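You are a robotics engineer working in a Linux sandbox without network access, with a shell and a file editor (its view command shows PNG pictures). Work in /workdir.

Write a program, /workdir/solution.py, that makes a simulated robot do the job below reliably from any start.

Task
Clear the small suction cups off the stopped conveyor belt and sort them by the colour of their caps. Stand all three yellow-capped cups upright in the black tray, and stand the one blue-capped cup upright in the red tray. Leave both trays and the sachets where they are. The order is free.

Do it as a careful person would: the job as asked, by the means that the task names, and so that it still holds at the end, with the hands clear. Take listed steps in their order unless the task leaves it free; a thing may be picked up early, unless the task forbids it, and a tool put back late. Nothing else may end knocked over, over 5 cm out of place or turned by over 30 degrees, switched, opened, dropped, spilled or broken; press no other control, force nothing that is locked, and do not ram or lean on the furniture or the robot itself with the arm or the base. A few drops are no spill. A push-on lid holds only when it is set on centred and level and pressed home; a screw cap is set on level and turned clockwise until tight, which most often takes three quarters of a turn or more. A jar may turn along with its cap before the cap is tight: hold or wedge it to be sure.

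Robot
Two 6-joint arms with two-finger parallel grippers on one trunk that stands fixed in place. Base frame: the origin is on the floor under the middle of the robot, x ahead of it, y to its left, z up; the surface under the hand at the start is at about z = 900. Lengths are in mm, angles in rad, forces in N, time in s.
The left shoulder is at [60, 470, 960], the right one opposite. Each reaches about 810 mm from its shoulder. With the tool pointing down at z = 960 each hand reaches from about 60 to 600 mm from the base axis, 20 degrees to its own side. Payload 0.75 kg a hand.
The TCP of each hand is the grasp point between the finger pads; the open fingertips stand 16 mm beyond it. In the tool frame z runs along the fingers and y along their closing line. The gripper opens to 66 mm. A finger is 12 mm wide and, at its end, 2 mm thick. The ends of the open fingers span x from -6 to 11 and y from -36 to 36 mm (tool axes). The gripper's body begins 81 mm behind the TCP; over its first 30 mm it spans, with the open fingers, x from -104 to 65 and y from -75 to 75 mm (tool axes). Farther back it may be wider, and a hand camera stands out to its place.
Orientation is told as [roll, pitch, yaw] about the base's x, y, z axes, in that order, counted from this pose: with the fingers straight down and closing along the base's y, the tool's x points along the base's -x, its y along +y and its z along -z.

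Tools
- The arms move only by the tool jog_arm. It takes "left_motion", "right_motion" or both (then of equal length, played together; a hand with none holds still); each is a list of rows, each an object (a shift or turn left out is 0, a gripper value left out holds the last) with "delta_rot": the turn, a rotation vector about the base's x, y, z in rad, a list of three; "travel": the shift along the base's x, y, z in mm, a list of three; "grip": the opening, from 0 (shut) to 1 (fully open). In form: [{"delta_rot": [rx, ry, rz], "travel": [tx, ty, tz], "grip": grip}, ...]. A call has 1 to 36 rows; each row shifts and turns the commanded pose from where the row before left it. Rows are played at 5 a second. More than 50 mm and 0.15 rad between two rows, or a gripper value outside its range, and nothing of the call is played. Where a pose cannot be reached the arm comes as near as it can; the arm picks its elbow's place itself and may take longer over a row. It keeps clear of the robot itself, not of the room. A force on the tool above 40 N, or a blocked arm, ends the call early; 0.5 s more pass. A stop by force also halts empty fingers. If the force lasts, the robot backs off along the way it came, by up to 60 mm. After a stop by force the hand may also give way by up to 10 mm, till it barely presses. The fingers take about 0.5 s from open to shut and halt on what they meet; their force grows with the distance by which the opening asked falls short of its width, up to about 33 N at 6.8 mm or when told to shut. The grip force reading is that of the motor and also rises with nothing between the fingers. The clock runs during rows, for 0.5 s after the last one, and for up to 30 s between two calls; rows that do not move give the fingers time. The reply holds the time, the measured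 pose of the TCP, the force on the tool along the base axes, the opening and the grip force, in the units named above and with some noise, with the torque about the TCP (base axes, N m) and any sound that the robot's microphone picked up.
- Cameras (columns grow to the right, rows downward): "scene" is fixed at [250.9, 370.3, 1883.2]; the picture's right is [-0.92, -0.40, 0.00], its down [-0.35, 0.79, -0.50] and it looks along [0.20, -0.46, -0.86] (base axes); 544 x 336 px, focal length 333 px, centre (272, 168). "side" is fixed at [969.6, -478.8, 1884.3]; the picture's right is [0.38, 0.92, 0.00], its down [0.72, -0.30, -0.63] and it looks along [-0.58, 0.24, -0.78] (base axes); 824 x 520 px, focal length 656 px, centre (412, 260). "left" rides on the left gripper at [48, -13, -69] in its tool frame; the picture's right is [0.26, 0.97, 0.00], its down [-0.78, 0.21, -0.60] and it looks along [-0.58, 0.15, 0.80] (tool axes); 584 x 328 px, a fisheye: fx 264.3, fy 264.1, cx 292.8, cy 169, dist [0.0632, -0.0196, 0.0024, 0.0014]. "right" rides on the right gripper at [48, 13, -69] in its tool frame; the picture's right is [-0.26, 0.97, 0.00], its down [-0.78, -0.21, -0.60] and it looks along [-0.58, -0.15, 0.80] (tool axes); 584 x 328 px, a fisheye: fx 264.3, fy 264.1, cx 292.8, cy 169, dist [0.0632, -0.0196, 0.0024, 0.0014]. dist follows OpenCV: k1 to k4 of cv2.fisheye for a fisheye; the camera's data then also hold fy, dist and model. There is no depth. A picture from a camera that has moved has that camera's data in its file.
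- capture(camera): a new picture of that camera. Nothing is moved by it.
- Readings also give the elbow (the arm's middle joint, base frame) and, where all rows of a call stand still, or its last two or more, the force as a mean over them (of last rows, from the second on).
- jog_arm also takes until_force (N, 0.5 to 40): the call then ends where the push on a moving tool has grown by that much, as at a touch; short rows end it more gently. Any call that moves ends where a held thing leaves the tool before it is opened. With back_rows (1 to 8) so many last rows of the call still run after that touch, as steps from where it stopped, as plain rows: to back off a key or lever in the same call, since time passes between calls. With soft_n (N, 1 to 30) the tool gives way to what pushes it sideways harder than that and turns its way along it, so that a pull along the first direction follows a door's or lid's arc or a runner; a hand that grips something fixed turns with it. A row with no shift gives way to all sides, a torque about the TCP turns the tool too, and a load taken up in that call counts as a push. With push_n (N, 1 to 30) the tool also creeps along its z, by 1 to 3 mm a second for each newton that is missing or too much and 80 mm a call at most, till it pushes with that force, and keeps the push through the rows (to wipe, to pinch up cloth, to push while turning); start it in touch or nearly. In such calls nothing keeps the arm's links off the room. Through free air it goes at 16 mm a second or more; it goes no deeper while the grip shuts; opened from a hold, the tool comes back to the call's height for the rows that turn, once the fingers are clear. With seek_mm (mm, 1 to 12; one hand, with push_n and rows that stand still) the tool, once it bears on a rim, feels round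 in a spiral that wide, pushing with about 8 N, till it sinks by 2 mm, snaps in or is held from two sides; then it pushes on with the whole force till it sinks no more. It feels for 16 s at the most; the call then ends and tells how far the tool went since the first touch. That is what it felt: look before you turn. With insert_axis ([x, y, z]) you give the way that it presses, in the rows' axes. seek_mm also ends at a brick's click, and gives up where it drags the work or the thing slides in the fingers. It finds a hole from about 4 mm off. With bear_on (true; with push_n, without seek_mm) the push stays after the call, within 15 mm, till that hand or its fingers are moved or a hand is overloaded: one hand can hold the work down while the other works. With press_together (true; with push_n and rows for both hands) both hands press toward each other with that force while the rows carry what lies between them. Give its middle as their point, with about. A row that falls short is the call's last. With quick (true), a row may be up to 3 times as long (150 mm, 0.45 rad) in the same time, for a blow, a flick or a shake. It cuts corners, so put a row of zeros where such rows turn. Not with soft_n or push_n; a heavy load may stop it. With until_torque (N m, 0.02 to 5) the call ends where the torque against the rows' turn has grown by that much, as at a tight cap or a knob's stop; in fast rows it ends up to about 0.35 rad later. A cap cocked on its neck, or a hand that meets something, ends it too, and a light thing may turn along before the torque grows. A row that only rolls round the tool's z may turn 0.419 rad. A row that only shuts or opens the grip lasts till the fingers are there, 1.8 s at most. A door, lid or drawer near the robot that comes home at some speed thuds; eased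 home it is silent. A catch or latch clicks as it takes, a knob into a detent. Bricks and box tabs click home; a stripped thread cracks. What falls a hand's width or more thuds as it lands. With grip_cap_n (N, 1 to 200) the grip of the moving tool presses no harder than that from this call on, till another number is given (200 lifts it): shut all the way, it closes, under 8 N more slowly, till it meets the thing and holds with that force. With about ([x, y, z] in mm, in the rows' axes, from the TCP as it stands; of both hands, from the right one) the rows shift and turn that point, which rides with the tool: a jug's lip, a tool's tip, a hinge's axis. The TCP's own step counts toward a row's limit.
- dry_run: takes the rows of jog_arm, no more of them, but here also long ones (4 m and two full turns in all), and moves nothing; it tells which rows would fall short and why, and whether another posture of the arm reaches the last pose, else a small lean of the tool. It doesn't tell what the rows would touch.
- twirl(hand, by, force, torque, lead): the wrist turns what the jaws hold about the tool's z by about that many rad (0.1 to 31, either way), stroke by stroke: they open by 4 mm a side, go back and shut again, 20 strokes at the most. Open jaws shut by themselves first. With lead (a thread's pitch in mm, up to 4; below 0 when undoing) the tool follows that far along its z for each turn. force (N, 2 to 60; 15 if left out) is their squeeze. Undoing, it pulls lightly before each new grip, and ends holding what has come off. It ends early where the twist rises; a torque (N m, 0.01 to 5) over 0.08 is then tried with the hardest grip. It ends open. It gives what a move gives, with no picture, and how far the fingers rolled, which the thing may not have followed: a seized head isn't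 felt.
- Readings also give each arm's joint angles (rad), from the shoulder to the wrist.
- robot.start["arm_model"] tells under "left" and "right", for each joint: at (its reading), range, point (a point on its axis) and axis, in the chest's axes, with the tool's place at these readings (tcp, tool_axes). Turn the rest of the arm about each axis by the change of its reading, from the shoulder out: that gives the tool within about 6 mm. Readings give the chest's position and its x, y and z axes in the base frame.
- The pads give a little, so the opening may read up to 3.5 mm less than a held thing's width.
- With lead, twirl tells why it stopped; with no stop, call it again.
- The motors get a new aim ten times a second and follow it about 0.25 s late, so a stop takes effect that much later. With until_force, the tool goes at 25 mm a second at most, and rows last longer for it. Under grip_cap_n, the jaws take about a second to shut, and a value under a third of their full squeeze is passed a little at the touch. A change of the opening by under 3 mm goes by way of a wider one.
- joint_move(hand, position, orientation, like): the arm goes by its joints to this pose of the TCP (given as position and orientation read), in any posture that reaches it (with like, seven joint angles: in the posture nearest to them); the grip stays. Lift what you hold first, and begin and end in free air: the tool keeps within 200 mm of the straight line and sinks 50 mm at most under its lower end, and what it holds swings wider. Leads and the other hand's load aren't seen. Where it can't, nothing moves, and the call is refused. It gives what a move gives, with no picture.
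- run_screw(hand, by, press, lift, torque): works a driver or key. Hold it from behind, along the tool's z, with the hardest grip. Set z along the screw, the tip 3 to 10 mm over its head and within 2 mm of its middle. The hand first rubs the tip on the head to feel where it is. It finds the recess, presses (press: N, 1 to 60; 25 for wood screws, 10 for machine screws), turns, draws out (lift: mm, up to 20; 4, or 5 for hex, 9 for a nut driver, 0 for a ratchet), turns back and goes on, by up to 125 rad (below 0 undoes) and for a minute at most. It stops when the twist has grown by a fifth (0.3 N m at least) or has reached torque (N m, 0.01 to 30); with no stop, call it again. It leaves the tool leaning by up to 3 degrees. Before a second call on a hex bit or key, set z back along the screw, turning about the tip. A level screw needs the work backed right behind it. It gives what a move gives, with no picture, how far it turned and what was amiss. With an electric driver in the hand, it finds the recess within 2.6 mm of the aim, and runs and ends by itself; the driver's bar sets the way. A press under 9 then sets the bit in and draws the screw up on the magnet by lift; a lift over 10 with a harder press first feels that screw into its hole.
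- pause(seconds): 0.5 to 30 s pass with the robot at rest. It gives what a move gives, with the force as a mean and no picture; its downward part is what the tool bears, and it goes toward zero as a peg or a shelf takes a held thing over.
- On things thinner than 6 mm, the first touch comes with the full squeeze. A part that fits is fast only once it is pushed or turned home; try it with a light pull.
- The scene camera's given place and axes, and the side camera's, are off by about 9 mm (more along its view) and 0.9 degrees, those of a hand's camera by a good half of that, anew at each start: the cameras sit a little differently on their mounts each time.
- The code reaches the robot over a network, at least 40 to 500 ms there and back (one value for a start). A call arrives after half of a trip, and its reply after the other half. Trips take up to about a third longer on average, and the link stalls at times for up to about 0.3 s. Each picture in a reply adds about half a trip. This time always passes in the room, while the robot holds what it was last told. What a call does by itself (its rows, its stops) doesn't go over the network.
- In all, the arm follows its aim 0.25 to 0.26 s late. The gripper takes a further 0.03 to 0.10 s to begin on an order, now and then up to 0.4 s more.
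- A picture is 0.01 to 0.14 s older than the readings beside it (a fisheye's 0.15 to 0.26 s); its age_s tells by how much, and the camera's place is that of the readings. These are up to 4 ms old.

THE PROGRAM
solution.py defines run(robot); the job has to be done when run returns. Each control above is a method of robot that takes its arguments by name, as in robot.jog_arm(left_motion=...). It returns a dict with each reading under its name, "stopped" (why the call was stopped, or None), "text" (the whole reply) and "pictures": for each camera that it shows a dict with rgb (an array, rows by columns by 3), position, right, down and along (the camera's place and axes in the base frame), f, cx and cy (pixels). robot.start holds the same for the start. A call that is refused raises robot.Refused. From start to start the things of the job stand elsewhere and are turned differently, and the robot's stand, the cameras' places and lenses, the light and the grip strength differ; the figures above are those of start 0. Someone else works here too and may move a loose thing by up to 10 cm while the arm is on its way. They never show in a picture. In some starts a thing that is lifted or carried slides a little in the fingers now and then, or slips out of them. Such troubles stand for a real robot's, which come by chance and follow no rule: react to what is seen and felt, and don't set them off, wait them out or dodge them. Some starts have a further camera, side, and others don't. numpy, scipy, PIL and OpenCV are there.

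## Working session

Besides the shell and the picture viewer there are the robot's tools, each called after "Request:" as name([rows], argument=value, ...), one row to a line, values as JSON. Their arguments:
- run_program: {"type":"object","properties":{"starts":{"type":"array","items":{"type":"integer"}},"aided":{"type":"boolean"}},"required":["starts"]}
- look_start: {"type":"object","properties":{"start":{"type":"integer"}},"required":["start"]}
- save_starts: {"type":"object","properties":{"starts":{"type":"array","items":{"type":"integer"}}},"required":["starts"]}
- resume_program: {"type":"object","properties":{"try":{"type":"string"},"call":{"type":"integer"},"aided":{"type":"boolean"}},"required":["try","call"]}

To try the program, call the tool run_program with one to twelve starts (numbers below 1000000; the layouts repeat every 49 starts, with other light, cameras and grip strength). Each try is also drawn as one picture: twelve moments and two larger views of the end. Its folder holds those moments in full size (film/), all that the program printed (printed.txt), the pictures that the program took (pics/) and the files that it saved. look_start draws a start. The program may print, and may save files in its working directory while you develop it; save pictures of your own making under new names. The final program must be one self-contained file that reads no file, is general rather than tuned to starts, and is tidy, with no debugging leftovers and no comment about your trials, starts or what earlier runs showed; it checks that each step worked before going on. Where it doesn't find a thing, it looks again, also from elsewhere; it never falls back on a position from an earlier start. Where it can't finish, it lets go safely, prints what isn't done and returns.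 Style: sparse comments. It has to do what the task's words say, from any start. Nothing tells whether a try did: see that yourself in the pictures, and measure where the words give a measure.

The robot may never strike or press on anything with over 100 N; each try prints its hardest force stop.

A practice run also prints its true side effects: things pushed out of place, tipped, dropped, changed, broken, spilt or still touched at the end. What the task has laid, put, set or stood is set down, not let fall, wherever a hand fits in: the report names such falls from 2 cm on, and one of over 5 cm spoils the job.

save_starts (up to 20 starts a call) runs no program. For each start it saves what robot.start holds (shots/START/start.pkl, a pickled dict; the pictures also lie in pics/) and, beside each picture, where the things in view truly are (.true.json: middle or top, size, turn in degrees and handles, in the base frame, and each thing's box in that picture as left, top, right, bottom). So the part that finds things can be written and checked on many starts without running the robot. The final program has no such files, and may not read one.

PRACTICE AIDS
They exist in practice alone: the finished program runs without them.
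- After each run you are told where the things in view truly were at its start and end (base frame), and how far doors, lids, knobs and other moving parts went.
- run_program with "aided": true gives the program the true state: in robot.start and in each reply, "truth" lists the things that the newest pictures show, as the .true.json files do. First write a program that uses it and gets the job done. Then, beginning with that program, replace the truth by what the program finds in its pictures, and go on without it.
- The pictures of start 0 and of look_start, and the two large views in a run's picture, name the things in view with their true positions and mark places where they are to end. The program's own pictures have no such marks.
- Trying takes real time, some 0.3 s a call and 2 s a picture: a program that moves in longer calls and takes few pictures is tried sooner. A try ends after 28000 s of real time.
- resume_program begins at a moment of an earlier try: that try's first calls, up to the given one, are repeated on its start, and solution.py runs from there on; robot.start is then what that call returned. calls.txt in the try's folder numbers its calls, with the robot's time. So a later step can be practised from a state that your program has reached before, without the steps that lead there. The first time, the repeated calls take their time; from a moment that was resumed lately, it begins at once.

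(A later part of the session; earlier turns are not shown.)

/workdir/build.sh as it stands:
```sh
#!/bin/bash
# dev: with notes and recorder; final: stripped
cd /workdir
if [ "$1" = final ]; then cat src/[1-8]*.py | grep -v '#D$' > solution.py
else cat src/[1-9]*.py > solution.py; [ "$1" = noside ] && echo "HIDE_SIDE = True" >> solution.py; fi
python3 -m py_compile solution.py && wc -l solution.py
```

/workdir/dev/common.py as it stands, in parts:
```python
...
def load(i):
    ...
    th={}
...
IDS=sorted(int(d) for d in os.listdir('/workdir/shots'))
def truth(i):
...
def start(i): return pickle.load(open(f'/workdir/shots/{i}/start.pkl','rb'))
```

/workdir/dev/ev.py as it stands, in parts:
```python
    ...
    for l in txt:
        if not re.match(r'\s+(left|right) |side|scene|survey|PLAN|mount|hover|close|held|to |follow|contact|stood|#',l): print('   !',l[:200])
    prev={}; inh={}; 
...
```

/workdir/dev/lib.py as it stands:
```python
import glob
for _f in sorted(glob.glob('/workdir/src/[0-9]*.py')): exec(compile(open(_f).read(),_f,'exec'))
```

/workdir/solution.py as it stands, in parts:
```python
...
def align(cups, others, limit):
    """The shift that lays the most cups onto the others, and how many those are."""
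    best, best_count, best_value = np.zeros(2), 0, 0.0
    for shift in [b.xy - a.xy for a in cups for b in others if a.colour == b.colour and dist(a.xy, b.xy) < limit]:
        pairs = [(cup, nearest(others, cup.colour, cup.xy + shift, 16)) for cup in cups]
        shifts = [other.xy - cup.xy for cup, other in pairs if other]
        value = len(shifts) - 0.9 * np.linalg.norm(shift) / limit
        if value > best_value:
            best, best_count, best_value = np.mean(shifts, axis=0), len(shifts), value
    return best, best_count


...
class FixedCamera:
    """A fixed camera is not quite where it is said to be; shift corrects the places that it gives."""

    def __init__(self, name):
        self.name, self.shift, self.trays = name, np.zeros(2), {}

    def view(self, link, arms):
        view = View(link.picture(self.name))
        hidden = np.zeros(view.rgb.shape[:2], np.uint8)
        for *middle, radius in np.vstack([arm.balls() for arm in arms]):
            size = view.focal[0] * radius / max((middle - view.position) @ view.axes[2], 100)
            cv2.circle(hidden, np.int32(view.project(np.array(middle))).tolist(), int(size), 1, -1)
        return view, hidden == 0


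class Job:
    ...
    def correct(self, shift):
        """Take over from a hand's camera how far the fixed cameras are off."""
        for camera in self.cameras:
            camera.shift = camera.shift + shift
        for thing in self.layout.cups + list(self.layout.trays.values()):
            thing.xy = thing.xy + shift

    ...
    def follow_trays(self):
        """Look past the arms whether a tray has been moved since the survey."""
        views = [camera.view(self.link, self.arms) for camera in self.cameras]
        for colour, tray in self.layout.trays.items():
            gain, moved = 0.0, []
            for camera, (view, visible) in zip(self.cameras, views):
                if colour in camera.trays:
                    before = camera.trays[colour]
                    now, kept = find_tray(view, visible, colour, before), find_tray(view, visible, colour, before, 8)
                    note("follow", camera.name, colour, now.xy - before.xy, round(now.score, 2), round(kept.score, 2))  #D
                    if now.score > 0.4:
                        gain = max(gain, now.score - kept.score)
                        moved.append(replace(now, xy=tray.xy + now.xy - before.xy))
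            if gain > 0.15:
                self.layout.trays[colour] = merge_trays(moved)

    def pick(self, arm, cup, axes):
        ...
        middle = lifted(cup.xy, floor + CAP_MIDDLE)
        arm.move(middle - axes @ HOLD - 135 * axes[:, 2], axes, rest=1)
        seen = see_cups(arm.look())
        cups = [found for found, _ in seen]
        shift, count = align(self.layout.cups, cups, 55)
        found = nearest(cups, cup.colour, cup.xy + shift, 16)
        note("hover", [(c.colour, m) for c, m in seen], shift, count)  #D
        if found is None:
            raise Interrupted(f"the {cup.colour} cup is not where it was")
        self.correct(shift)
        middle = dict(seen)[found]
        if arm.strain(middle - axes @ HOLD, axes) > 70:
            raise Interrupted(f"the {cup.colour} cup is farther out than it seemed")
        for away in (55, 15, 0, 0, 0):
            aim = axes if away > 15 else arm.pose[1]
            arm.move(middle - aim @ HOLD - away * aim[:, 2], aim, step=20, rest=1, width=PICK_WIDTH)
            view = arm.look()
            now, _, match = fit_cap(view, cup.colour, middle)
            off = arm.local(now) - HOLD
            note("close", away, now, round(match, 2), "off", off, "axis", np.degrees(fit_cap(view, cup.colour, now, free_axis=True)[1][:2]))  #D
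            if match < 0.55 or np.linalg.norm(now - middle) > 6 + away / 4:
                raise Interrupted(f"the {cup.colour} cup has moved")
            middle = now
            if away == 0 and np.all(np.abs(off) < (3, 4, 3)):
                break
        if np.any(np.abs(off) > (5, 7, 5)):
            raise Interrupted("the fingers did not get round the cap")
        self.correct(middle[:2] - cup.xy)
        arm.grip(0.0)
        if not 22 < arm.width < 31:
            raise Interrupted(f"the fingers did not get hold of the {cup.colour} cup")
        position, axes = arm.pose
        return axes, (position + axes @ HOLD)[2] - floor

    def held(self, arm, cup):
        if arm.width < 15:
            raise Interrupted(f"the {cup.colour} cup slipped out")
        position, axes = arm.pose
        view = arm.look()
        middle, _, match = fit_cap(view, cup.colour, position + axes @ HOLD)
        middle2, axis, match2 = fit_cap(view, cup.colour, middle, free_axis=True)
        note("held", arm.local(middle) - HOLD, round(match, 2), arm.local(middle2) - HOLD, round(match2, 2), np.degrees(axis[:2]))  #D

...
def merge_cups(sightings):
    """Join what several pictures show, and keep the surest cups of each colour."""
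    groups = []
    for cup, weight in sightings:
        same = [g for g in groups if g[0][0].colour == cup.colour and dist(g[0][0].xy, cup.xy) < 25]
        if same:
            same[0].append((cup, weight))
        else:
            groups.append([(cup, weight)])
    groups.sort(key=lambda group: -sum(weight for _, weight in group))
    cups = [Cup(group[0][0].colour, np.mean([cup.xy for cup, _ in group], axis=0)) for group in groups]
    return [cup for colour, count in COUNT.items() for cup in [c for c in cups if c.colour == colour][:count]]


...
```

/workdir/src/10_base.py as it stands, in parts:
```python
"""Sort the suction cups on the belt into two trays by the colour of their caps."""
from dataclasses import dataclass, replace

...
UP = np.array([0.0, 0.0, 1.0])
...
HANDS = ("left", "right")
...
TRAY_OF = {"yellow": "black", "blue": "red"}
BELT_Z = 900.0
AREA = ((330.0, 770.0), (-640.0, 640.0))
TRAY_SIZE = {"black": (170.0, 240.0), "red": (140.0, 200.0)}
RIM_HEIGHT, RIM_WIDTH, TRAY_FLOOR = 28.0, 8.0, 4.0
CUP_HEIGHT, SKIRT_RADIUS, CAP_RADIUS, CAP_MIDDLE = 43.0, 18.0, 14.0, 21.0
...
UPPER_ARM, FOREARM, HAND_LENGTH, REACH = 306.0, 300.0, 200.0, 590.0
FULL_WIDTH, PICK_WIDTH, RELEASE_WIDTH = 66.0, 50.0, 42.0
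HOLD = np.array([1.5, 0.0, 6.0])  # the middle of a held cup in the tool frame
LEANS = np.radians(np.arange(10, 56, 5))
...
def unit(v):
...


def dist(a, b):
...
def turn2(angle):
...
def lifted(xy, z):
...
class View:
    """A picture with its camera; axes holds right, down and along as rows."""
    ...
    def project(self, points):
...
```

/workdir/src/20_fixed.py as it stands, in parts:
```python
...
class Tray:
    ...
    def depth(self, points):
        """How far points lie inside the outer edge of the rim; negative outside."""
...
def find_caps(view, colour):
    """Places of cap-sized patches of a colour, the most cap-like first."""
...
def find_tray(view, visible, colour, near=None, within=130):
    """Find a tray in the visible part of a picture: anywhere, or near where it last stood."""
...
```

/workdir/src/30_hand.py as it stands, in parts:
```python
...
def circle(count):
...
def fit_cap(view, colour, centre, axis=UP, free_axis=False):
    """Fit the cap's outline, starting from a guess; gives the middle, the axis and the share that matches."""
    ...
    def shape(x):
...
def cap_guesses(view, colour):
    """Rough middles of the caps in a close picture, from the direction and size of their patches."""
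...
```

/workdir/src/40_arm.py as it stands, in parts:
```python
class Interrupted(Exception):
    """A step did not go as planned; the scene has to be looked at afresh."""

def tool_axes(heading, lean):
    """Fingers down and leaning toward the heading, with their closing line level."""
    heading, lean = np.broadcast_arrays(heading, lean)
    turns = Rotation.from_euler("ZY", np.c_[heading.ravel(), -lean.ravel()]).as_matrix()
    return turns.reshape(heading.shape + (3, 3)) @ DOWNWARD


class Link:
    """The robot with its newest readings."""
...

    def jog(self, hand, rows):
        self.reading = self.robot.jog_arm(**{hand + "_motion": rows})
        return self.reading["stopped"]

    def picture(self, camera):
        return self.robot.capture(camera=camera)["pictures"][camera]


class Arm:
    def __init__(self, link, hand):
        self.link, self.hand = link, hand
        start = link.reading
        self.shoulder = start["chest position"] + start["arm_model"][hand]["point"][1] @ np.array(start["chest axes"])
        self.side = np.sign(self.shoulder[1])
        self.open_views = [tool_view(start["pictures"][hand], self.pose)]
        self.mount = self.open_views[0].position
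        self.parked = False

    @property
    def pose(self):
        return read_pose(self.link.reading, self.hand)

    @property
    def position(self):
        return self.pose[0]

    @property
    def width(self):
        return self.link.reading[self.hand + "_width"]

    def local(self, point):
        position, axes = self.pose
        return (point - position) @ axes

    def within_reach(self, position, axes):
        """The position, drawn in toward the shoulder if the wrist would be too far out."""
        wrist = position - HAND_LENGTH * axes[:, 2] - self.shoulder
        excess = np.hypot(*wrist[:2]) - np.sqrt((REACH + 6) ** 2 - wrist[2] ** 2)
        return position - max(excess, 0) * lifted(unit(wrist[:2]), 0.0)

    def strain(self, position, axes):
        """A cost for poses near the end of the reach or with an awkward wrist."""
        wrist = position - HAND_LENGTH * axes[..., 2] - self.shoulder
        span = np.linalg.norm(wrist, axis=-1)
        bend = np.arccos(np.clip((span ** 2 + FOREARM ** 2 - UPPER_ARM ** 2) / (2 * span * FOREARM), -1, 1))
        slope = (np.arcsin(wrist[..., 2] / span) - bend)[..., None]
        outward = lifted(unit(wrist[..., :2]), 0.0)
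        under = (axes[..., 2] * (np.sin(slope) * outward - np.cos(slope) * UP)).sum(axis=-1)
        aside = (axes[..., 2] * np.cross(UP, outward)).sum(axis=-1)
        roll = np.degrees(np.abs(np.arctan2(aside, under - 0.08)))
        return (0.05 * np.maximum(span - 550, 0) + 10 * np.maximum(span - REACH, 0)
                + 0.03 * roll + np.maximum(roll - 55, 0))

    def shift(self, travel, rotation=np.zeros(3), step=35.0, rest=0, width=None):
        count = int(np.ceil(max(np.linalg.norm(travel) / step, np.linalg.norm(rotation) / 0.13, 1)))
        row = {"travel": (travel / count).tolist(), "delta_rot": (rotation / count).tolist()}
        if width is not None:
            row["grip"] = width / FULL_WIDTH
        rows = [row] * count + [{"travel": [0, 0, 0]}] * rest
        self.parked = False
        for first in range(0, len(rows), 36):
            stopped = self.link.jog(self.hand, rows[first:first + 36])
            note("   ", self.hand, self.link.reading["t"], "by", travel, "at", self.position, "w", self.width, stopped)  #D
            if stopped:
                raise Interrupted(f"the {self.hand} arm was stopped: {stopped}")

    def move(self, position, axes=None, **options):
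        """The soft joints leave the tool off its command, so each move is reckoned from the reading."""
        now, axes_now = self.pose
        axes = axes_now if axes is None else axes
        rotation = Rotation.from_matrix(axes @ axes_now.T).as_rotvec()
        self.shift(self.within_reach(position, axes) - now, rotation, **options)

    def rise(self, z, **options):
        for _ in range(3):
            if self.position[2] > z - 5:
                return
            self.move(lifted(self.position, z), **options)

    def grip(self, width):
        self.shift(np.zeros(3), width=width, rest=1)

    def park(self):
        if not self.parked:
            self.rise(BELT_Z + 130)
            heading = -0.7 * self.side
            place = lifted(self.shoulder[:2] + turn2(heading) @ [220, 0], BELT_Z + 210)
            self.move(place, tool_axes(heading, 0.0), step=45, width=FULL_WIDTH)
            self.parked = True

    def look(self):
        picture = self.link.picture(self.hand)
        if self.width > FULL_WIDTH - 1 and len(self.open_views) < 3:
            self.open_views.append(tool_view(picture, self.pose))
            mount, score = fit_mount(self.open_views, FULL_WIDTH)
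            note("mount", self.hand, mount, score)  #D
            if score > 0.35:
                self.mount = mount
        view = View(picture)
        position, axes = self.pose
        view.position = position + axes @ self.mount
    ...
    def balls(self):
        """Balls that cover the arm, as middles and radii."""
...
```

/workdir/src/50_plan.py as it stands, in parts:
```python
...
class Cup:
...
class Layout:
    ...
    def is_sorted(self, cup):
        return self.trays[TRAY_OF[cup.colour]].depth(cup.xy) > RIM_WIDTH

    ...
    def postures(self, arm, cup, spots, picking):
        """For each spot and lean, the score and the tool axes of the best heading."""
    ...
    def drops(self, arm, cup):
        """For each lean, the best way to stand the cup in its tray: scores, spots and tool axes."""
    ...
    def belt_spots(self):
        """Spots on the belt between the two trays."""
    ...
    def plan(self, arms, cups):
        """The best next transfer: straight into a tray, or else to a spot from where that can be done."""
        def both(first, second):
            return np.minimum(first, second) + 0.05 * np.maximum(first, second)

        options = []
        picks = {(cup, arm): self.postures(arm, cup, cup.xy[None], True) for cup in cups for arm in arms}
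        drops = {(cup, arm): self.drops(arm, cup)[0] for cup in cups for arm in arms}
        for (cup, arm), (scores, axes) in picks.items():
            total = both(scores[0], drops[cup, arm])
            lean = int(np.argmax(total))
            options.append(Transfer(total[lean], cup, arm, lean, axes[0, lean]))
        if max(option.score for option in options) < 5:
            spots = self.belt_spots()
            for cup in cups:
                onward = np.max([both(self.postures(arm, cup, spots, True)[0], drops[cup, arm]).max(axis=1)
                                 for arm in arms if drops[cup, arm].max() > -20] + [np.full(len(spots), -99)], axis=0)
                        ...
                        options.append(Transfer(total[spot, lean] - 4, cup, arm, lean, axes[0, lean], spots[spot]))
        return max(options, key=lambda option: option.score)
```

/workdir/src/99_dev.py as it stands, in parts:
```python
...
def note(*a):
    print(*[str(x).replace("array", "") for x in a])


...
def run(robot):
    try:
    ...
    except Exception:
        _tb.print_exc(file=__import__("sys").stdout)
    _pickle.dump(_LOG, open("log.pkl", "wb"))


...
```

```bash
cd /workdir && cat > dev/fe.py <<'EOF'
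import pickle,sys,glob,numpy as np
np.set_printoptions(precision=0,suppress=True,linewidth=250)
bins=[20,26,29,32,35,38,42,46,50,60,80]
print(bins)
for d in sorted(glob.glob(f'/workdir/runs/{sys.argv[1]}*')):
    L=[e for e in pickle.load(open(d+'/log.pkl','rb')) if e[0]!='capture']
    for h in('left','right'):
        a=np.array([(np.degrees(r[h+'_joint angles'][3]),np.linalg.norm(r[h+'_wrist_force'])) for n,kw,r in L])
        print(d[-7:],h[0],np.array([a[(a[:,0]>=lo)&(a[:,0]<hi),1].max(initial=0) for lo,hi in zip(bins,bins[1:])]))
EOF
python3 dev/fe.py 010; cat dev/t6.py
```

```text
[20, 26, 29, 32, 35, 38, 42, 46, 50, 60, 80]
_start1 l [ 0.  0.  0.  0.  0.  0.  0. 19. 16. 28.]
_start1 r [ 0.  0. 36.  0. 32.  0. 29. 23. 25. 24.]
start11 l [ 0. 15.  0. 27. 35. 35.  0. 30. 29. 28.]
start11 r [ 0.  0. 18. 30.  0. 29. 30. 29. 25. 21.]
_start2 l [ 0. 32.  0. 30. 30. 27. 20. 23. 30. 23.]
_start2 r [ 0.  0. 17. 36.  0. 32. 34. 31. 26. 25.]
start22 l [ 0. 23. 36. 35. 36. 11. 32. 27. 30. 23.]
start22 r [ 0.  0. 37. 35. 35. 34. 31. 30. 27. 24.]
start29 l [ 0. 21. 38. 35.  0. 35. 10. 36. 29. 29.]
start29 r [ 0.  0. 36.  0. 37.  0. 35. 15. 19. 25.]
start34 l [ 0.  0. 35. 23.  0. 31.  0. 29. 26. 25.]
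start34 r [ 0.  8. 32. 18.  0. 30. 11. 27. 26. 25.]
_start4 l [ 0.  0.  0.  0.  0.  0.  0. 23. 18. 25.]
_start4 r [ 0. 31. 33. 31. 32. 29. 30. 29. 27. 22.]
_start5 l [ 0. 32. 14. 30. 11. 32. 29.  0. 27. 25.]
_start5 r [ 0. 15. 34. 16. 28. 29. 27.  0. 19. 22.]
_start6 l [ 0.  0.  0.  0.  0.  0.  0.  0. 12. 24.]
_start6 r [ 0.  0. 10.  0. 33.  0. 32. 30. 24. 23.]
_start7 l [ 0.  0.  0.  0.  0. 32.  0. 17. 23. 25.]
_start7 r [ 0.  0. 34.  0. 29. 29.  0. 30. 28. 24.]
_start8 l [ 0.  0. 26.  0.  0.  0. 23. 30. 28.  0.]
_start8 r [ 0. 24. 35. 24. 17. 30. 27. 28. 21. 25.]
_start9 l [ 0. 10. 38. 38. 33. 21. 36. 32. 33. 26.]
_start9 r [ 0.  0.  8. 34.  0.  8. 26.  0. 16. 22.]
from common import *
from lib import *
import time,sys
np.set_printoptions(precision=0,suppress=True,linewidth=200)
class Rb: pass
def one(i):
    r=Rb(); r.start=start(i); link=Link(r); arms=[Arm(link,h) for h in HANDS]
    th=truth(i)
    cups=[Cup(c,np.array(t['centre'][:2])) for t in th for c in COUNT if c in t['name']]
    trays={c:Tray(c,np.array(t['centre'][:2]),np.radians(t['yaw'])) for t in th for c in TRAY_SIZE if c in t['name']}
    L=Layout(cups,trays); out=f'{i:2}'; t0=time.time()
    for k in range(9):
        todo=[c for c in cups if not L.is_sorted(c)]
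        if not todo: break
        T=L.plan(arms,todo)
        rad=np.arctan2(*(T.cup.xy-T.arm.shoulder[:2])[::-1]); tr=np.degrees(np.arctan2(T.axes[1,2],T.axes[0,2])-rad)
        if T.relay is None:
            sc,sp,ax=L.drops(T.arm,T.cup); T.cup.xy=sp[T.lean]; w=str(trays[TRAY_OF[T.cup.colour]].local(T.cup.xy))
        else: T.cup.xy=T.relay; w='R'+str(T.relay)
        out+=f' |{T.cup.colour[0]}{T.arm.hand[0]} s{T.score:.0f} l{np.degrees(LEANS[T.lean]):.0f} t{tr:.0f} {w}'
    return out+f' {time.time()-t0:.1f}s'
from multiprocessing import Pool
for o in Pool(2).map(one,range(49)): print(o)
```

```bash
cd /workdir && grep -v '^side\|^scene\|^follow' runs/010_start5/printed.txt | cut -c1-200 | awk '/PLAN/{n++} n>=2 && n<=4' | head -60; python3 - <<'EOF'
import sys; sys.path.insert(0,'/workdir/dev')
from common import *
print([i for i in IDS if 'side' not in start(i)['pictures']], len(IDS))
import numpy as np
m=[]
for i in range(49):
    c=np.array([t['centre'][:2] for t in truth(i) if 'cup' in t['name']])
    d=np.linalg.norm(c[:,None]-c[None],axis=2)+np.eye(len(c))*999; m.append(round(d.min()))
print(sorted(m))
print(truth(0))
EOF
```

```text
PLAN yellow [ 567.6 -119. ] right 16 30.0 None
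    right 51.5 by [326.3 134.  -89. ] at [ 552.4 -195.5 1038.4] w 65.6 None
mount right [ 44.9  15.6 -59.4] 0.8109863
hover [('yellow', ([ 577.6, -117.9,  927.7]))] [10.   1.2] 1
the yellow cup is farther out than it seemed
    right 52.9 by [0. 0. 0.] at [ 552.7 -195.5 1038.7] w 65.6 None
    right 55.3 by [-324.3 -132.7   71.3] at [ 233.  -325.9 1114.3] w 65.6 None
survey 55.3 [('yellow', ([ 577.6, -117.8])), ('yellow', ([674.6,  99. ])), ('yellow', ([ 605.3, -263.1])), ('blue', ([545.6,  98.2]))] [('black', ([ 559.5, -264.2])), ('red', ([553.5, 216.8]))] [([10.
PLAN yellow [ 577.6 -117.8] right 14 25.0 None
    right 61.1 by [330.4 149.4 -64.9] at [ 558.2 -177.6 1045.3] w 65.6 None
hover [('yellow', ([ 577.8, -115.6,  929.2]))] [0.2 2.2] 1
    right 63.0 by [ 15.   38.  -60.2] at [ 571.2 -140.6  987.9] w 49.6 None
close 55 [ 574.7 -117.2  925. ] 0.92 off [ 3.7  0.7 61. ] axis [-2.3 -7.4]
    right 64.6 by [  2.1  15.9 -43.2] at [ 576.5 -124.4  947.5] w 49.6 None
close 15 [ 572.9 -118.6  924.4] 0.85 off [ 3.8  4.8 17. ] axis [-2.9 -5.2]
    right 65.8 by [ -3.9   4.6 -17. ] at [ 572.4 -120.4  921.3] w 49.3 None
close 0 [ 572.  -119.2  923.7] 0.87 off [-3.5  0.7 -7.8] axis [-1.9 -2.5]
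    right 67.0 by [-0.6  0.   8.5] at [ 569.5 -120.5  921.9] w 49.6 None
close 0 [ 571.8 -119.7  924. ] 0.85 off [-3.5 -2.1 -7.4] axis [-2.  -2.3]
    right 68.3 by [ 2.2 -0.3  8.2] at [ 571.5 -118.7  941.4] w 49.6 None
close 0 [ 572.7 -118.6  926.3] 0.85 off [ 4.6 -1.1  7.8] axis [-2.7 -4.5]
the fingers did not get round the cap
    right 69.5 by [0. 0. 0.] at [ 571.9 -118.8  942.1] w 49.6 None
    right 71.5 by [-19.9 -10.7  87.9] at [ 555.7 -127.5 1017.8] w 49.6 None
    right 72.2 by [-7.3 -4.  12.2] at [ 550.4 -130.6 1020.3] w 49.6 None
    right 73.0 by [-5.4 -2.9  9.7] at [ 546.1 -132.9 1031.1] w 49.6 None
    right 75.5 by [-317.7 -195.3   78.9] at [ 227.  -329.  1135.3] w 65.6 None
survey 75.5 [('yellow', ([ 577.8, -115.6])), ('yellow', ([674.8, 101.2])), ('yellow', ([ 605.5, -260.9])), ('blue', ([545.8, 100.4]))] [('black', ([ 559.7, -262. ])), ('red', ([553.7, 219. ]))] [([10.
PLAN yellow [ 577.8 -115.6] right 14 25.0 None
    right 81.3 by [335.4 154.2 -85.9] at [ 557.7 -178.4 1041.8] w 65.6 None
hover [('yellow', ([ 577.2, -116.5,  927.4])), ('blue', ([547.7, 107.4, 926.5]))] [0.7 3. ] 2
    right 83.2 by [ 15.   37.9 -58.5] at [ 574.  -140.9  986.4] w 49.6 None
close 55 [ 574.9 -117.1  925.3] 0.9 off [ 2.8  3.3 59.3] axis [-2.2 -9.1]
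    right 84.8 by [ -0.4  16.4 -41.4] at [ 573.2 -125.3  939.7] w 49.6 None
close 15 [ 572.5 -119.   924.3] 0.83 off [-0.6  1.8 10.5] axis [-2.6 -5. ]
    right 86.0 by [-0.9  5.2 -9.3] at [ 572.9 -119.4  936.7] w 49.6 None
close 0 [ 572.4 -118.8  923.9] 0.83 off [3.4 0.7 5.8] axis [-3.1 -4.6]
    right 87.4 by [-0.8 -0.5 -6.7] at [ 572.  -119.9  924.6] w 49.6 None
close 0 [ 572.1 -119.5  923.9] 0.85 off [-1.6 -0.  -5.2] axis [-2.  -2.2]
    right 88.6 by [-0.1 -0.7  5.4] at [ 570.3 -120.7  925.1] w 49.6 None
close 0 [ 572.  -119.5  924.1] 0.85 off [-2.5 -1.4 -4.5] axis [-2.7 -2.1]
    right 90.5 by [0. 0. 0.] at [ 570.5 -119.9  930.5] w 26.9 None
    right 91.9 by [-0.3 -0.2 40. ] at [ 571.4 -119.6  972.9] w 26.9 None
    right 93.3 by [-14.3  -7.7  41.5] at [ 559.5 -126.   990.4] w 26.9 None
    right 94.4 by [-10.4  -5.6  24. ] at [ 550.8 -130.9 1014.7] w 26.9 None
held [-1.1  0.6 -2.6] 0.65 [-0.7  0.8 -2.9] 0.6 [4.7 3.8]
to [ 500.1 -269.7] 18.53508554283502
    right 97.7 by [ -51.9 -139.    -0.3] at [ 499.3 -271.7 1029.4] w 26.9 None
to [ 500.1 -269.7] 18.53508554283502
held [-1.1  0.5 -2.5] 0.62 [-0.2  1.2 -3.3] 0.62 [ 8.  -1.4]
    right 102.5 by [ -0.4   1.8 -66.9] at [ 494.5 -270.9  980.6] w 26.9 None
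    right 103.9 by [  4.4   1.  -32.1] at [ 498.8 -267.9  948.2] w 26.9 None
    right 104.7 by [-0. -0. -4.] at [ 499. -268.  944.] w 26.9 None
    right 105.5 by [-0. -0. -4.] at [ 497.8 -268.6  940.5] w 26.9 None
    right 106.3 by [-0. -0. -4.] at [ 498.  -269.   936.4] w 26.9 None
    right 107.1 by [-0. -0. -4.] at [ 498.5 -268.8  933.7] w 26.9 None
    right 107.9 by [-0. -0. -4.] at [ 499.2 -268.2  933. ] w 26.9 None
    right 108.7 by [-0. -0. -4.] at [ 500.4 -268.1  932.6] w 26.9 None
contact [ 1.5  1.8 -1.9] [4.2 3.5 4.1 2.7 0.7 0.4]
    right 109.5 by [0.  0.  8.6] at [ 500.1 -268.2  933. ] w 26.9 None
[] 80
[55, 59, 59, 60, 61, 62, 63, 63, 63, 65, 66, 66, 67, 67, 68, 69, 69, 69, 70, 71, 71, 72, 72, 72, 73, 74, 74, 74, 75, 76, 76, 77, 78, 80, 81, 81, 83, 83, 84, 85, 85, 85, 86, 87, 90, 94, 102, 102, 144]
[{'name': 'yellow-capped suction cup', 'centre': [554.0, -57.0, 921.0], 'size': [36.0, 36.0, 43.0], 'yaw': 154.0, 'tilt': 0, 'foot_top_z': [900.0, 943.0], 'box': [151, 214, 173, 244]}, {'name': 'yellow-capped suction cup', 'centre': [521.0, 4.0, 921.0], 'size': [36.0, 36.0, 43.0], 'yaw': 109.0, 'tilt': 0, 'foot_top_z': [900.0, 943.0], 'box': [180, 206, 207, 239]}, {'name': 'yellow-capped suction cup', 'centre': [598.0, 129.0, 921.0], 'size': [36.0, 36.0, 43.0], 'yaw': 47.0, 'tilt': 0, 'foot_top_z': [900.0, 943.0], 'box': [256, 252, 278, 281]}, {'name': 'blue-capped suction cup', 'centre': [466.0, 130.0, 921.0], 'size': [36.0, 36.0, 43.0], 'yaw': 35.0, 'tilt': 0, 'foot_top_z': [900.0, 943.0], 'box': [268, 196, 293, 231]}, {'name': 'conveyor belt', 'centre': [505.0, -856.0, 871.0], 'moves': 'slides', 'axis': [0.0, -1.0, 0.0], 'now': 0.0, 'shut_open': [0.0, 4.0], 'box': [-15, 71, 600, 269]}, {'name': 'red hold tray', 'centre': [500.0, 260.0, 914.0], 'size': [140.0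, 200.0, 28.0], 'yaw': 90.0, 'tilt': 0, 'foot_top_z': [900.0, 928.0], 'box': [301, 183, 432, 290]}, {'name': 'weed killer sachet', 'centre': [420.0, 370.0, 903.0], 'size': [96.0, 79.0, 6.0], 'yaw': -172.0, 'tilt': 0, 'foot_top_z': [900.0, 906.0], 'box': [425, 186, 477, 234]}, {'name': 'black parts tray', 'centre': [526.0, -218.0, 914.0], 'size': [170.0, 240.0, 28.0], 'yaw': 105.0, 'tilt': 0, 'foot_top_z': [900.0, 928.0], 'box': [55, 190, 112, 246]}]
```

View /workdir/runs/010_start29/film.png

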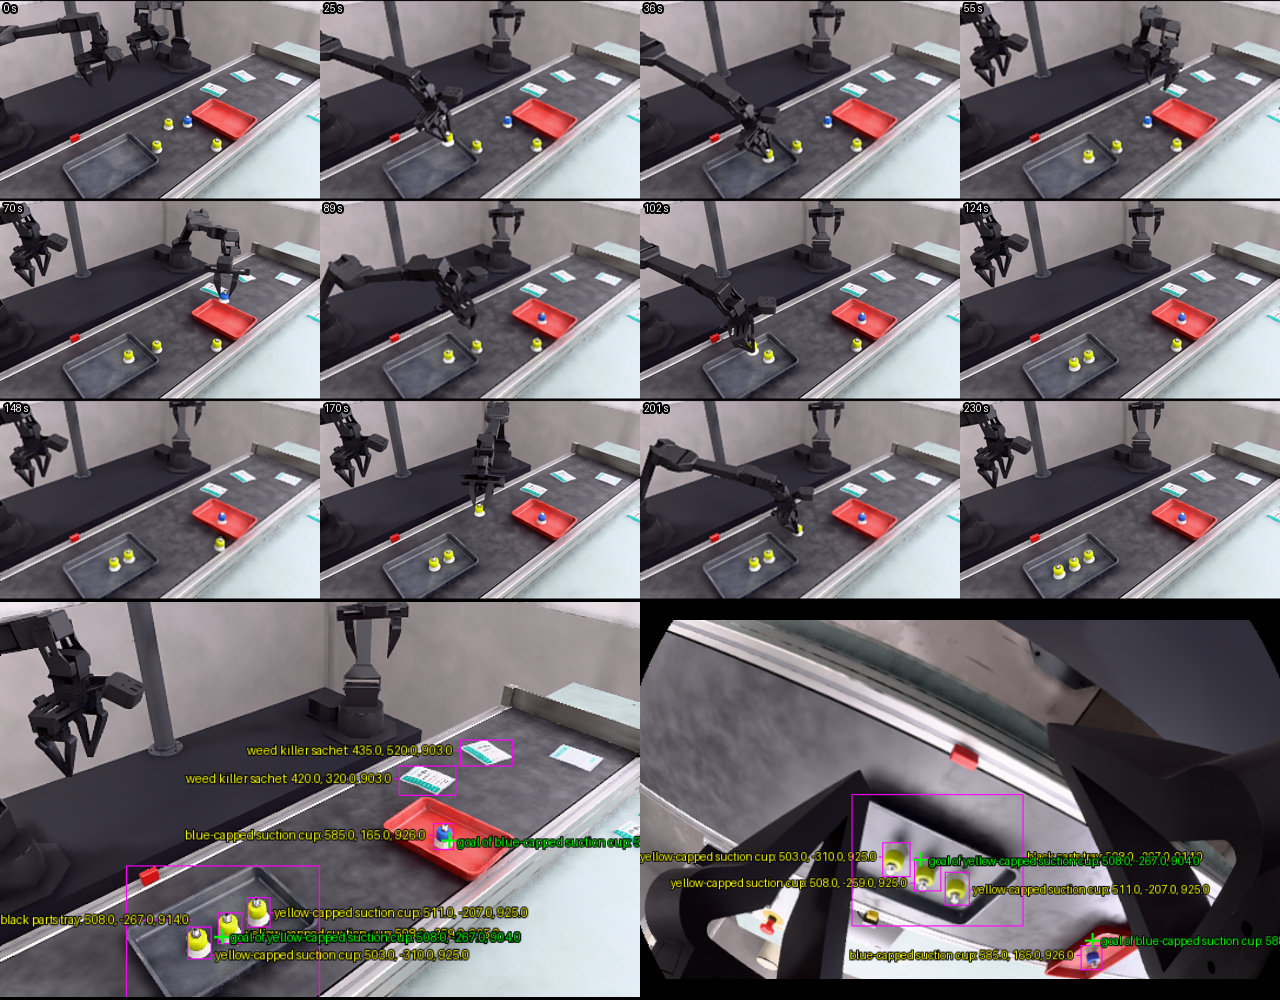

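```bash
cd /workdir && cp -r src src_v1 && python3 - <<'EOF'
import re
p='src/40_arm.py'; s=open(p).read()
s=s.replace('''    def jog(self, hand, rows):
        self.reading = self.robot.jog_arm(**{hand + "_motion": rows})
        return self.reading["stopped"]
''','''    def jog(self, hand, rows):
        try:
            self.reading = self.robot.jog_arm(**{hand + "_motion": rows})
        except self.robot.Refused as refusal:
            raise Interrupted(f"a move of the {hand} arm was refused: {refusal}")
        if self.reading["stopped"]:
            kind = Overloaded if "force" in self.reading["stopped"] else Interrupted
            raise kind(f"the {hand} arm {self.reading['stopped']}")
''')
s=s.replace('''def tool_axes(heading''','''class Overloaded(Interrupted):
    """A move was stopped by the force that the motors felt."""


def tool_axes(heading''')
a=s.index('    def local(self, point)'); b=s.index('    def strain(')
s=s[:a]+'''    @property
    def holds(self):
        return 8 < self.width < 38

    def local(self, point):
        position, axes = self.pose
        return (point - position) @ axes

    def wrist(self, position, axes):
        """Where the wrist is from the shoulder when the tool has that pose."""
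        return position - HAND_LENGTH * axes[..., 2] - self.shoulder

    def within_reach(self, position, axes, reach=REACH + 6):
        """The position, drawn in toward the shoulder if the wrist would be too far out."""
        wrist = self.wrist(position, axes)
        excess = np.hypot(*wrist[:2]) - np.sqrt(reach ** 2 - wrist[2] ** 2)
        return position - max(excess, 0) * lifted(unit(wrist[:2]), 0.0)

'''+s[b:]
s=s.replace('''        wrist = position - HAND_LENGTH * axes[..., 2] - self.shoulder
        span =''','''        wrist = self.wrist(position, axes)
        span =''')
a=s.index('        for first in range(0, len(rows), 36)'); b=s.index('    def grip(')
s=s[:a]+'''        for first in range(0, len(rows), 36):
            self.link.jog(self.hand, rows[first:first + 36])
            note("   ", self.hand, self.link.reading["t"], "by", travel, "at", self.position, "w", self.width)  #D

    def move(self, position, axes=None, step=35.0, **options):
        """The soft joints leave the tool off its command, so each move is reckoned from the reading."""
        axes = self.pose[1] if axes is None else axes
        position = self.within_reach(position, axes)
        for tries_left in range(5, -1, -1):
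            now, axes_now = self.pose
            try:
                return self.shift(position - now, Rotation.from_matrix(axes @ axes_now.T).as_rotvec(), step, **options)
            except Overloaded:
                note("#overload", self.position, np.degrees(self.link.reading[self.hand + "_joint angles"]))  #D
                # Joint friction alone stops a stretched arm at times; near the belt it may be a real touch.
                if not tries_left or position[2] < self.position[2] < BELT_Z + 70:
                    raise
                step = 8.0

    def rise(self, z, **options):
        """Go up without stretching the arm further."""
        reach = max(np.linalg.norm(self.wrist(*self.pose)), REACH - 25)
        for _ in range(3):
            position, axes = self.pose
            if position[2] < z - 5:
                self.move(self.within_reach(lifted(position, z), axes, reach), **options)

    def lower(self, z):
        """Go down in small steps till the hand no longer follows, which should be at that height."""
        heights = [self.position[2]]
        while heights[-1] > z - 16 and len(heights) < 60:
            self.shift(-4 * UP)
            heights.append(self.position[2])
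            # Friction can hold the arm for a few steps, so an early halt has to last longer.
            count = 3 if heights[-1] < z + 7 else 5
            if len(heights) > count and heights[-1 - count] - heights[-1] < 1.2 * count:
                note("contact", round(heights[-1] - z, 1), -np.diff(heights), self.link.reading[self.hand + "_wrist_force"])  #D
                return self.shift(3 * count * UP)
        raise Interrupted("the cup found no floor")

'''+s[b:]
s=s.replace('''        wrist = position - HAND_LENGTH * axes[:, 2]
        joints''','''        wrist = self.shoulder + self.wrist(position, axes)
        joints''')
open(p,'w').write(s)
p='src/99_dev.py'; s=open(p).read()
s=s.replace('''    print(*[str(x).replace("array", "") for x in a])''','''    with open("notes.txt", "a") as f:
        _print(*[str(x).replace("array", "") for x in a], file=f)


_print = print


def print(*a):
    note(*a)
    _print(*a)''')
s=s.replace('_tb.print_exc(file=__import__("sys").stdout)','print(_tb.format_exc())')
open(p,'w').write(s)
EOF
cat > src/60_job.py <<'EOF'


def nearest(cups, colour, xy, within):
    near = [cup for cup in cups if cup.colour == colour and dist(cup.xy, xy) < within]
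    return min(near, key=lambda cup: dist(cup.xy, xy), default=None)


def align(cups, others, limit):
    """The shift that lays the most cups onto the others, and how many those are."""
    best, best_count, best_value = np.zeros(2), 0, 0.0
    for shift in [b.xy - a.xy for a in cups for b in others if a.colour == b.colour and dist(a.xy, b.xy) < limit]:
        pairs = [(cup, nearest(others, cup.colour, cup.xy + shift, 16)) for cup in cups]
        shifts = [other.xy - cup.xy for cup, other in pairs if other]
        value = len(shifts) - 0.9 * np.linalg.norm(shift) / limit
        if value > best_value:
            best, best_count, best_value = np.mean(shifts, axis=0), len(shifts), value
    return best, best_count


def merge_cups(sightings):
    """Join what several pictures show, and keep the surest cups of each colour."""
    groups = []
    for cup, weight in sightings:
        same = [g for g in groups if g[0][0].colour == cup.colour and dist(g[0][0].xy, cup.xy) < 25]
        if same:
            same[0].append((cup, weight))
        else:
            groups.append([(cup, weight)])
    groups.sort(key=lambda group: -sum(weight for _, weight in group))
    cups = [Cup(group[0][0].colour, np.mean([cup.xy for cup, _ in group], axis=0)) for group in groups]
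    return [cup for colour, count in COUNT.items() for cup in [c for c in cups if c.colour == colour][:count]]


def merge_trays(trays):
    best = max(trays, key=lambda tray: tray.score)
    return replace(best, xy=np.mean([tray.xy for tray in trays if dist(tray.xy, best.xy) < 35], axis=0))


def see_cups(view):
    """The cups near a hand's camera, each with its middle."""
    cups = {}
    for colour in COUNT:
        for guess in cap_guesses(view, colour):
            middle, _, match = fit_cap(view, colour, guess)
            away = np.linalg.norm(middle - view.position)
            if match > 0.5 and away < 380 and abs(middle[2] - BELT_Z - CAP_MIDDLE - 2) < 12 + 0.08 * away:
                cups[Cup(colour, middle[:2])] = middle
    return cups


class FixedCamera:
    """A fixed camera is not quite where it is said to be; shift corrects the places that it gives."""

    def __init__(self, name):
        self.name, self.shift, self.trays = name, np.zeros(2), {}

    def view(self, link, arms):
        view = View(link.picture(self.name))
        hidden = np.zeros(view.rgb.shape[:2], np.uint8)
        for *middle, radius in np.vstack([arm.balls() for arm in arms]):
            size = view.focal[0] * radius / max((middle - view.position) @ view.axes[2], 100)
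            cv2.circle(hidden, np.int32(view.project(np.array(middle))).tolist(), int(size), 1, -1)
        return view, hidden == 0


class Scene(Layout):
    """The layout as the cameras show it, with the cups that were stood and the places where a pick failed."""

    def __init__(self, link, arms):
        super().__init__([], {})
        self.link, self.arms = link, arms
        self.cameras = [FixedCamera(name) for name in ("side", "scene") if name in link.reading["pictures"]]
        self.stood, self.failed = [], []

    def failures(self, cup):
        return sum(dist(cup.xy, other.xy) < 12 for other in self.failed)

    def lacking(self, colour):
        return COUNT[colour] - sum(cup.colour == colour for cup in self.cups)

    def complete(self):
        return len(self.trays) == len(TRAY_SIZE) and not any(self.lacking(colour) for colour in COUNT)

    def correct(self, shift):
        """Take over from a hand's camera how far the fixed cameras are off."""
        for camera in self.cameras:
            camera.shift = camera.shift + shift
        for thing in [*{*self.cups, *self.stood, *self.failed}, *self.trays.values()]:
            thing.xy = thing.xy + shift

    def put_tray(self, tray):
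        """Note a tray's place; the cups in it have gone along if it was moved."""
        before = self.trays.get(tray.colour)
        if before and dist(before.xy, tray.xy) > 18:
            for cup in {*self.cups, *self.stood}:
                if before.depth(cup.xy) > 0:
                    cup.xy = cup.xy + tray.xy - before.xy
        self.trays[tray.colour] = tray

    def survey(self):
        for arm in self.arms:
            arm.park()
        sightings, trays = [], {colour: [] for colour in TRAY_SIZE}
        for camera in self.cameras:
            view, visible = camera.view(self.link, self.arms)
            sightings.append([(Cup(colour, xy + camera.shift), share)
                              for colour in COUNT for xy, share in find_caps(view, colour)])
            for colour in TRAY_SIZE:
                tray = find_tray(view, visible, colour, camera.trays.get(colour))
                note(camera.name, colour, tray.xy + camera.shift, np.degrees(tray.yaw).round(), round(tray.score, 2))  #D
                camera.trays.pop(colour, None)
                if tray.score > 0.4:
                    camera.trays[colour] = tray
                    trays[colour].append((camera, tray))
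        if len(sightings) == 2:
            shift, count = align(*([cup for cup, _ in seen] for seen in sightings), 70)
            for camera, seen, part in zip(self.cameras, sightings, (0.5, -0.5)):
                if count >= 2:
                    camera.shift = camera.shift + part * shift
                    for cup, _ in seen:
                        cup.xy = cup.xy + part * shift
        for colour, found in trays.items():
            if found:
                self.put_tray(merge_trays([replace(t, xy=t.xy + c.shift) for c, t in found]))
            else:
                self.trays.pop(colour, None)
        self.cups = merge_cups([(cup, share) for cup, share in sum(sightings, []) if self.failures(cup) < 3])
        if not self.complete():
            self.search()
        still = [nearest(self.cups, cup.colour, cup.xy, 22) for cup in self.stood]
        self.stood = [cup for cup in self.cups if cup in still and self.is_sorted(cup)]
        note("survey", self.link.reading["t"], [(c.colour, c.xy, c in self.stood) for c in self.cups],  #D
             [(t.colour, t.xy) for t in self.trays.values()], [c.shift for c in self.cameras])  #D

    def search(self):
        """Look along the belt with the hands' cameras for what the fixed ones did not show."""
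        for arm in self.arms:
            for heading in -arm.side * np.array([0.8, 0.45, 0.1]):
                if not self.complete():
                    arm.move(lifted(arm.shoulder[:2] + turn2(heading) @ [470, 0], BELT_Z + 170),
                             tool_axes(heading, 0.1), rest=1)
                    self.add_seen(arm.look())
            arm.park()

    def add_seen(self, view):
        for cup in see_cups(view):
            note("search", cup)  #D
            on_belt = all(lo < c < hi for c, (lo, hi) in zip(cup.xy, AREA))
            if on_belt and self.lacking(cup.colour) and not nearest(self.cups, cup.colour, cup.xy, 32):
                self.cups.append(cup)
        for colour in TRAY_SIZE.keys() - self.trays.keys():
            tray = find_tray(view, np.ones(view.rgb.shape[:2], bool), colour)
            note("search", tray)  #D
            if tray.score > 0.45:
                self.trays[colour] = tray

    def follow_trays(self):
        """Look past the arms whether a tray has been moved since the survey."""
        views = [camera.view(self.link, self.arms) for camera in self.cameras]
        for colour, tray in self.trays.items():
            gain, moved = 0.0, []
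            for camera, (view, visible) in zip(self.cameras, views):
                if colour in camera.trays:
                    before = camera.trays[colour]
                    now, kept = find_tray(view, visible, colour, before), find_tray(view, visible, colour, before, 8)
                    note("follow", camera.name, colour, now.xy - before.xy, round(now.score, 2), round(kept.score, 2))  #D
                    if now.score > 0.4:
                        gain = max(gain, now.score - kept.score)
                        moved.append((camera, now))
            if gain > 0.15:
                self.put_tray(merge_trays([replace(t, xy=t.xy + c.shift) for c, t in moved]))

    def recognise(self, cup, seen):
        """Which of the cups that a hand's camera shows is this one: its neighbours should lie right too."""
        def support(found):
            shift = found.xy - cup.xy
            matches = {nearest(seen, c.colour, c.xy + shift, 10 + 0.18 * dist(c.xy, cup.xy)) for c in self.cups}
            return len(matches - {None}) - np.linalg.norm(shift) / 30

        # Far off, it may have been moved; if a new survey says no, then the fixed cameras are off.
        within = 60 if self.failures(cup) else 24
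        return max((c for c in seen if c.colour == cup.colour and dist(c.xy, cup.xy) < within), key=support, default=None)


class Job:
    def __init__(self, robot):
        self.link = Link(robot)
        self.arms = [Arm(self.link, hand) for hand in HANDS]
        self.scene = Scene(self.link, self.arms)

    def pick(self, arm, cup, axes):
        """Close the fingers on the cap; gives the height of its middle over the floor as the arm reads it."""
        floor = self.scene.floor(cup.xy)
        arm.move(lifted(cup.xy, floor + CAP_MIDDLE) - axes @ HOLD - 135 * axes[:, 2], axes, rest=1)
        seen = see_cups(arm.look())
        found = self.scene.recognise(cup, seen)
        note("hover", [(c.colour, m) for c, m in seen.items()], found and found.xy - cup.xy)  #D
        if found is None:
            raise Interrupted(f"the {cup.colour} cup is not where it was")
        self.scene.correct(found.xy - cup.xy)
        middle = seen[found]
        if arm.strain(middle - axes @ HOLD, axes) > 70:
            raise Interrupted(f"the {cup.colour} cup is farther out than it seemed")
        for away, gain in [(55, 1), (18, 1), (0, 0.9)] + [(0, 0.7)] * 5:
            position, aim = arm.position, axes if away > 18 else arm.pose[1]
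            way = middle + UP - aim @ HOLD - away * aim[:, 2] - position
            arm.move(position + gain * way, aim, step=20, rest=1, width=PICK_WIDTH)
            now, _, match = fit_cap(arm.look(), cup.colour, middle)
            off = arm.local(now + UP) - HOLD
            note("close", away, now, round(match, 2), "off", off)  #D
            if match < 0.55 or np.linalg.norm(now - middle) > 6 + away / 4:
                raise Interrupted(f"the {cup.colour} cup has moved")
            middle = now
            if np.all(np.abs(off) < (3, 4, 3.5)):
                break
        if np.any(np.abs(off) > (5, 7, 5)):
            raise Interrupted("the fingers did not get round the cap")
        self.scene.correct(middle[:2] - cup.xy)
        arm.grip(0.0)
        if not 22 < arm.width < 31:
            arm.grip(PICK_WIDTH)
            raise Interrupted(f"the fingers did not get hold of the {cup.colour} cup")
        return middle[2] - floor

    def held(self, arm, cup):
        """Where the cup's middle sits in the tool frame now: it may have slid down in the fingers."""
        position, axes = arm.pose
        view = arm.look()
        fits = [fit_cap(view, cup.colour, position + axes @ HOLD - drop * UP) for drop in (0, 9, 18)]
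        middle, _, match = max(fits, key=lambda fit: fit[2])
        note("held", arm.local(middle) - HOLD, [round(float(f[2]), 2) for f in fits], arm.width)  #D
        if not arm.holds:
            raise Interrupted(f"the {cup.colour} cup slipped out")
        plausible = match > 0.4 and np.linalg.norm(arm.local(middle) - HOLD) < 28
        return arm.local(middle) if plausible else HOLD

    def destination(self, transfer):
        """The spot where the cup is to stand, and the tool's axes there."""
        arm, cup, lean = transfer.arm, transfer.cup, transfer.lean
        if transfer.relay is None:
            scores, spots, axes = self.scene.drops(arm, cup)
            note("to", spots[lean], scores[lean])  #D
            return spots[lean], axes[lean]
        spots = self.scene.belt_spots()
        scores, axes = self.scene.postures(arm, cup, spots, False)
        best = np.argmax(scores[:, lean] - 0.5 * np.linalg.norm(spots - transfer.relay, axis=1))
        note("to", spots[best], scores[best, lean])  #D
        return spots[best], axes[best, lean]

    def lift(self, arm, cup, height):
        arm.rise(BELT_Z + height + CARRY + 5, step=15)
        below = (arm.pose[1] @ self.held(arm, cup))[2]
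        arm.rise(BELT_Z + height + CARRY - below, step=15)

    def carry(self, arm, spot, axes):
        arm.move(lifted(spot - (axes @ HOLD)[:2], arm.position[2]), axes, step=25, rest=1)

    def set_down(self, arm, cup, spot, height):
        """Stand the held cup on that spot and let go; gives the cup as it is then seen, if it stands upright."""
        axes = arm.pose[1]
        middle = lifted(spot, self.scene.floor(spot) + height)
        position = middle - axes @ self.held(arm, cup)
        arm.move(position + 30 * UP, axes, step=15)
        arm.move(position + 14 * UP, axes, step=10)
        arm.lower(position[2])
        now = arm.position + arm.pose[1] @ self.held(arm, cup)
        if now[2] > middle[2] + 14:
            raise Interrupted(f"the {cup.colour} cup met something")
        arm.grip(RELEASE_WIDTH)
        arm.move(arm.position + 25 * UP, step=10)
        arm.move(now - 60 * axes[:, 2], step=15, rest=1)
        found, _, match = fit_cap(arm.look(), cup.colour, now)
        note("stood", found, found - now, round(match, 2))  #D
        return Cup(cup.colour, found[:2]) if match > 0.55 and np.linalg.norm(found - now) < 18 else None

    def transfer(self, transfer):
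        arm, cup = transfer.arm, transfer.cup
        height = self.pick(arm, cup, transfer.axes)
        try:
            self.lift(arm, cup, height)
            spot = None
            for _ in range(3):
                before, (spot, axes) = spot, self.destination(transfer)
                if before is not None and dist(before, spot) < 10:
                    break
                self.carry(arm, spot, axes)
                self.scene.follow_trays()
            stood = self.set_down(arm, cup, spot, height)
        except Interrupted:
            if arm.holds:
                self.lift(arm, cup, height)
                self.carry(arm, cup.xy, transfer.axes)
                self.set_down(arm, cup, cup.xy, height)
            raise
        if stood is None:
            raise Interrupted(f"the {cup.colour} cup was not seen standing where it was set")
        self.scene.stood.append(stood)

    def let_go(self, arm):
        """Open the hand, but only once a cup in it rests on something, and lift it clear."""
        with suppress(Interrupted):
            if arm.holds:
                arm.lower(BELT_Z + CAP_MIDDLE + 5)
        with suppress(Interrupted):
            arm.grip(max(RELEASE_WIDTH, arm.width))
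            arm.rise(BELT_Z + 130, step=15)

    def next_transfer(self):
        """What to do next, or None when nothing more can be done."""
        scene = self.scene
        todo = [cup for cup in scene.cups if cup not in scene.stood and TRAY_OF[cup.colour] in scene.trays]
        for limit in (2, 5):
            transfer = scene.plan(self.arms, [cup for cup in todo if scene.failures(cup) < limit])
            if transfer and transfer.score > -30:
                note("PLAN", transfer.cup.colour, transfer.cup.xy, transfer.arm.hand, round(transfer.score), np.degrees(LEANS[transfer.lean]).round(), transfer.relay)  #D
                return transfer

    def work(self):
        idle = 0
        for _ in range(24):
            transfer = None
            try:
                self.scene.survey()
                transfer = self.next_transfer()
                idle = 0 if transfer else idle + 1
                if len(self.scene.stood) == sum(COUNT.values()) or idle == 2:
                    return
                if transfer:
                    self.transfer(transfer)
            except Interrupted as reason:
                print(f"Trying again: {reason}.")
                if transfer:
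                    self.scene.failed.append(transfer.cup)
                    self.let_go(transfer.arm)
        with suppress(Interrupted):
            self.scene.survey()

    def report(self):
        for colour, count in COUNT.items():
            done = sum(cup.colour == colour for cup in self.scene.stood)
            verdict = "Done" if done == count else "Not done"
            print(f"{verdict}: {done} of {count} {colour}-capped cups seen standing in the {TRAY_OF[colour]} tray.")


def run(robot):
    job = Job(robot)
    job.work()
    job.report()
EOF
python3 - <<'EOF'
p='/workdir/src/10_base.py'; s=open(p).read()
s=s.replace('from dataclasses import','from contextlib import suppress\nfrom dataclasses import')
s=s.replace('LEANS =','CARRY = 85.0  # a carried cup has to clear the others even when the arm sags\nLEANS =')
open(p,'w').write(s)
p='/workdir/src/50_plan.py'; s=open(p).read()
s=s.replace('''        return self.trays[TRAY_OF[cup.colour]].depth(cup.xy) > RIM_WIDTH''','''        tray = self.trays.get(TRAY_OF[cup.colour])
        return tray is not None and tray.depth(cup.xy) > RIM_WIDTH''')
s=s.replace('''        if max(option.score for option in options) < 5:''','''        if options and max(option.score for option in options) < 5 and len(self.trays) == 2:''')
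s=s.replace('key=lambda option: option.score)','key=lambda option: option.score, default=None)')
open(p,'w').write(s)
EOF
sed -i 's/PLAN|mount/PLAN|Done|search|mount/; s/|stood|#/|stood/' dev/ev.py; ./build.sh dev
```

```text
1087 solution.py
```

```bash
cd /workdir && python3 - <<'EOF'
p='/workdir/src/60_job.py'; s=open(p).read()
a=s.index('    def lift(self'); b=s.index('    def set_down(')
s=s[:a]+'''    def lift(self, arm, cup, height):
        """Lift the cup over the others; gives the height at which the tool has to stay."""
        arm.rise(BELT_Z + height + CARRY + 5, step=15)
        level = BELT_Z + height + CARRY - (arm.pose[1] @ self.held(arm, cup))[2]
        arm.rise(level, step=15)
        return level

    def carry(self, arm, spot, axes, level):
        arm.move(lifted(spot - (axes @ HOLD)[:2], level), axes, step=25, rest=1)

'''+s[b:]
s=s.replace('''            self.lift(arm, cup, height)
            spot = None''','''            level, spot = self.lift(arm, cup, height), None''')
s=s.replace('self.carry(arm, spot, axes)','self.carry(arm, spot, axes, level)')
s=s.replace('''                self.lift(arm, cup, height)
                self.carry(arm, cup.xy, transfer.axes)''','''                self.carry(arm, cup.xy, transfer.axes, self.lift(arm, cup, height))''')
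open(p,'w').write(s)
EOF
./build.sh dev; python3 -m pyflakes solution.py 2>&1 | head
```

```text
1087 solution.py
python3.13: No module named pyflakes
```

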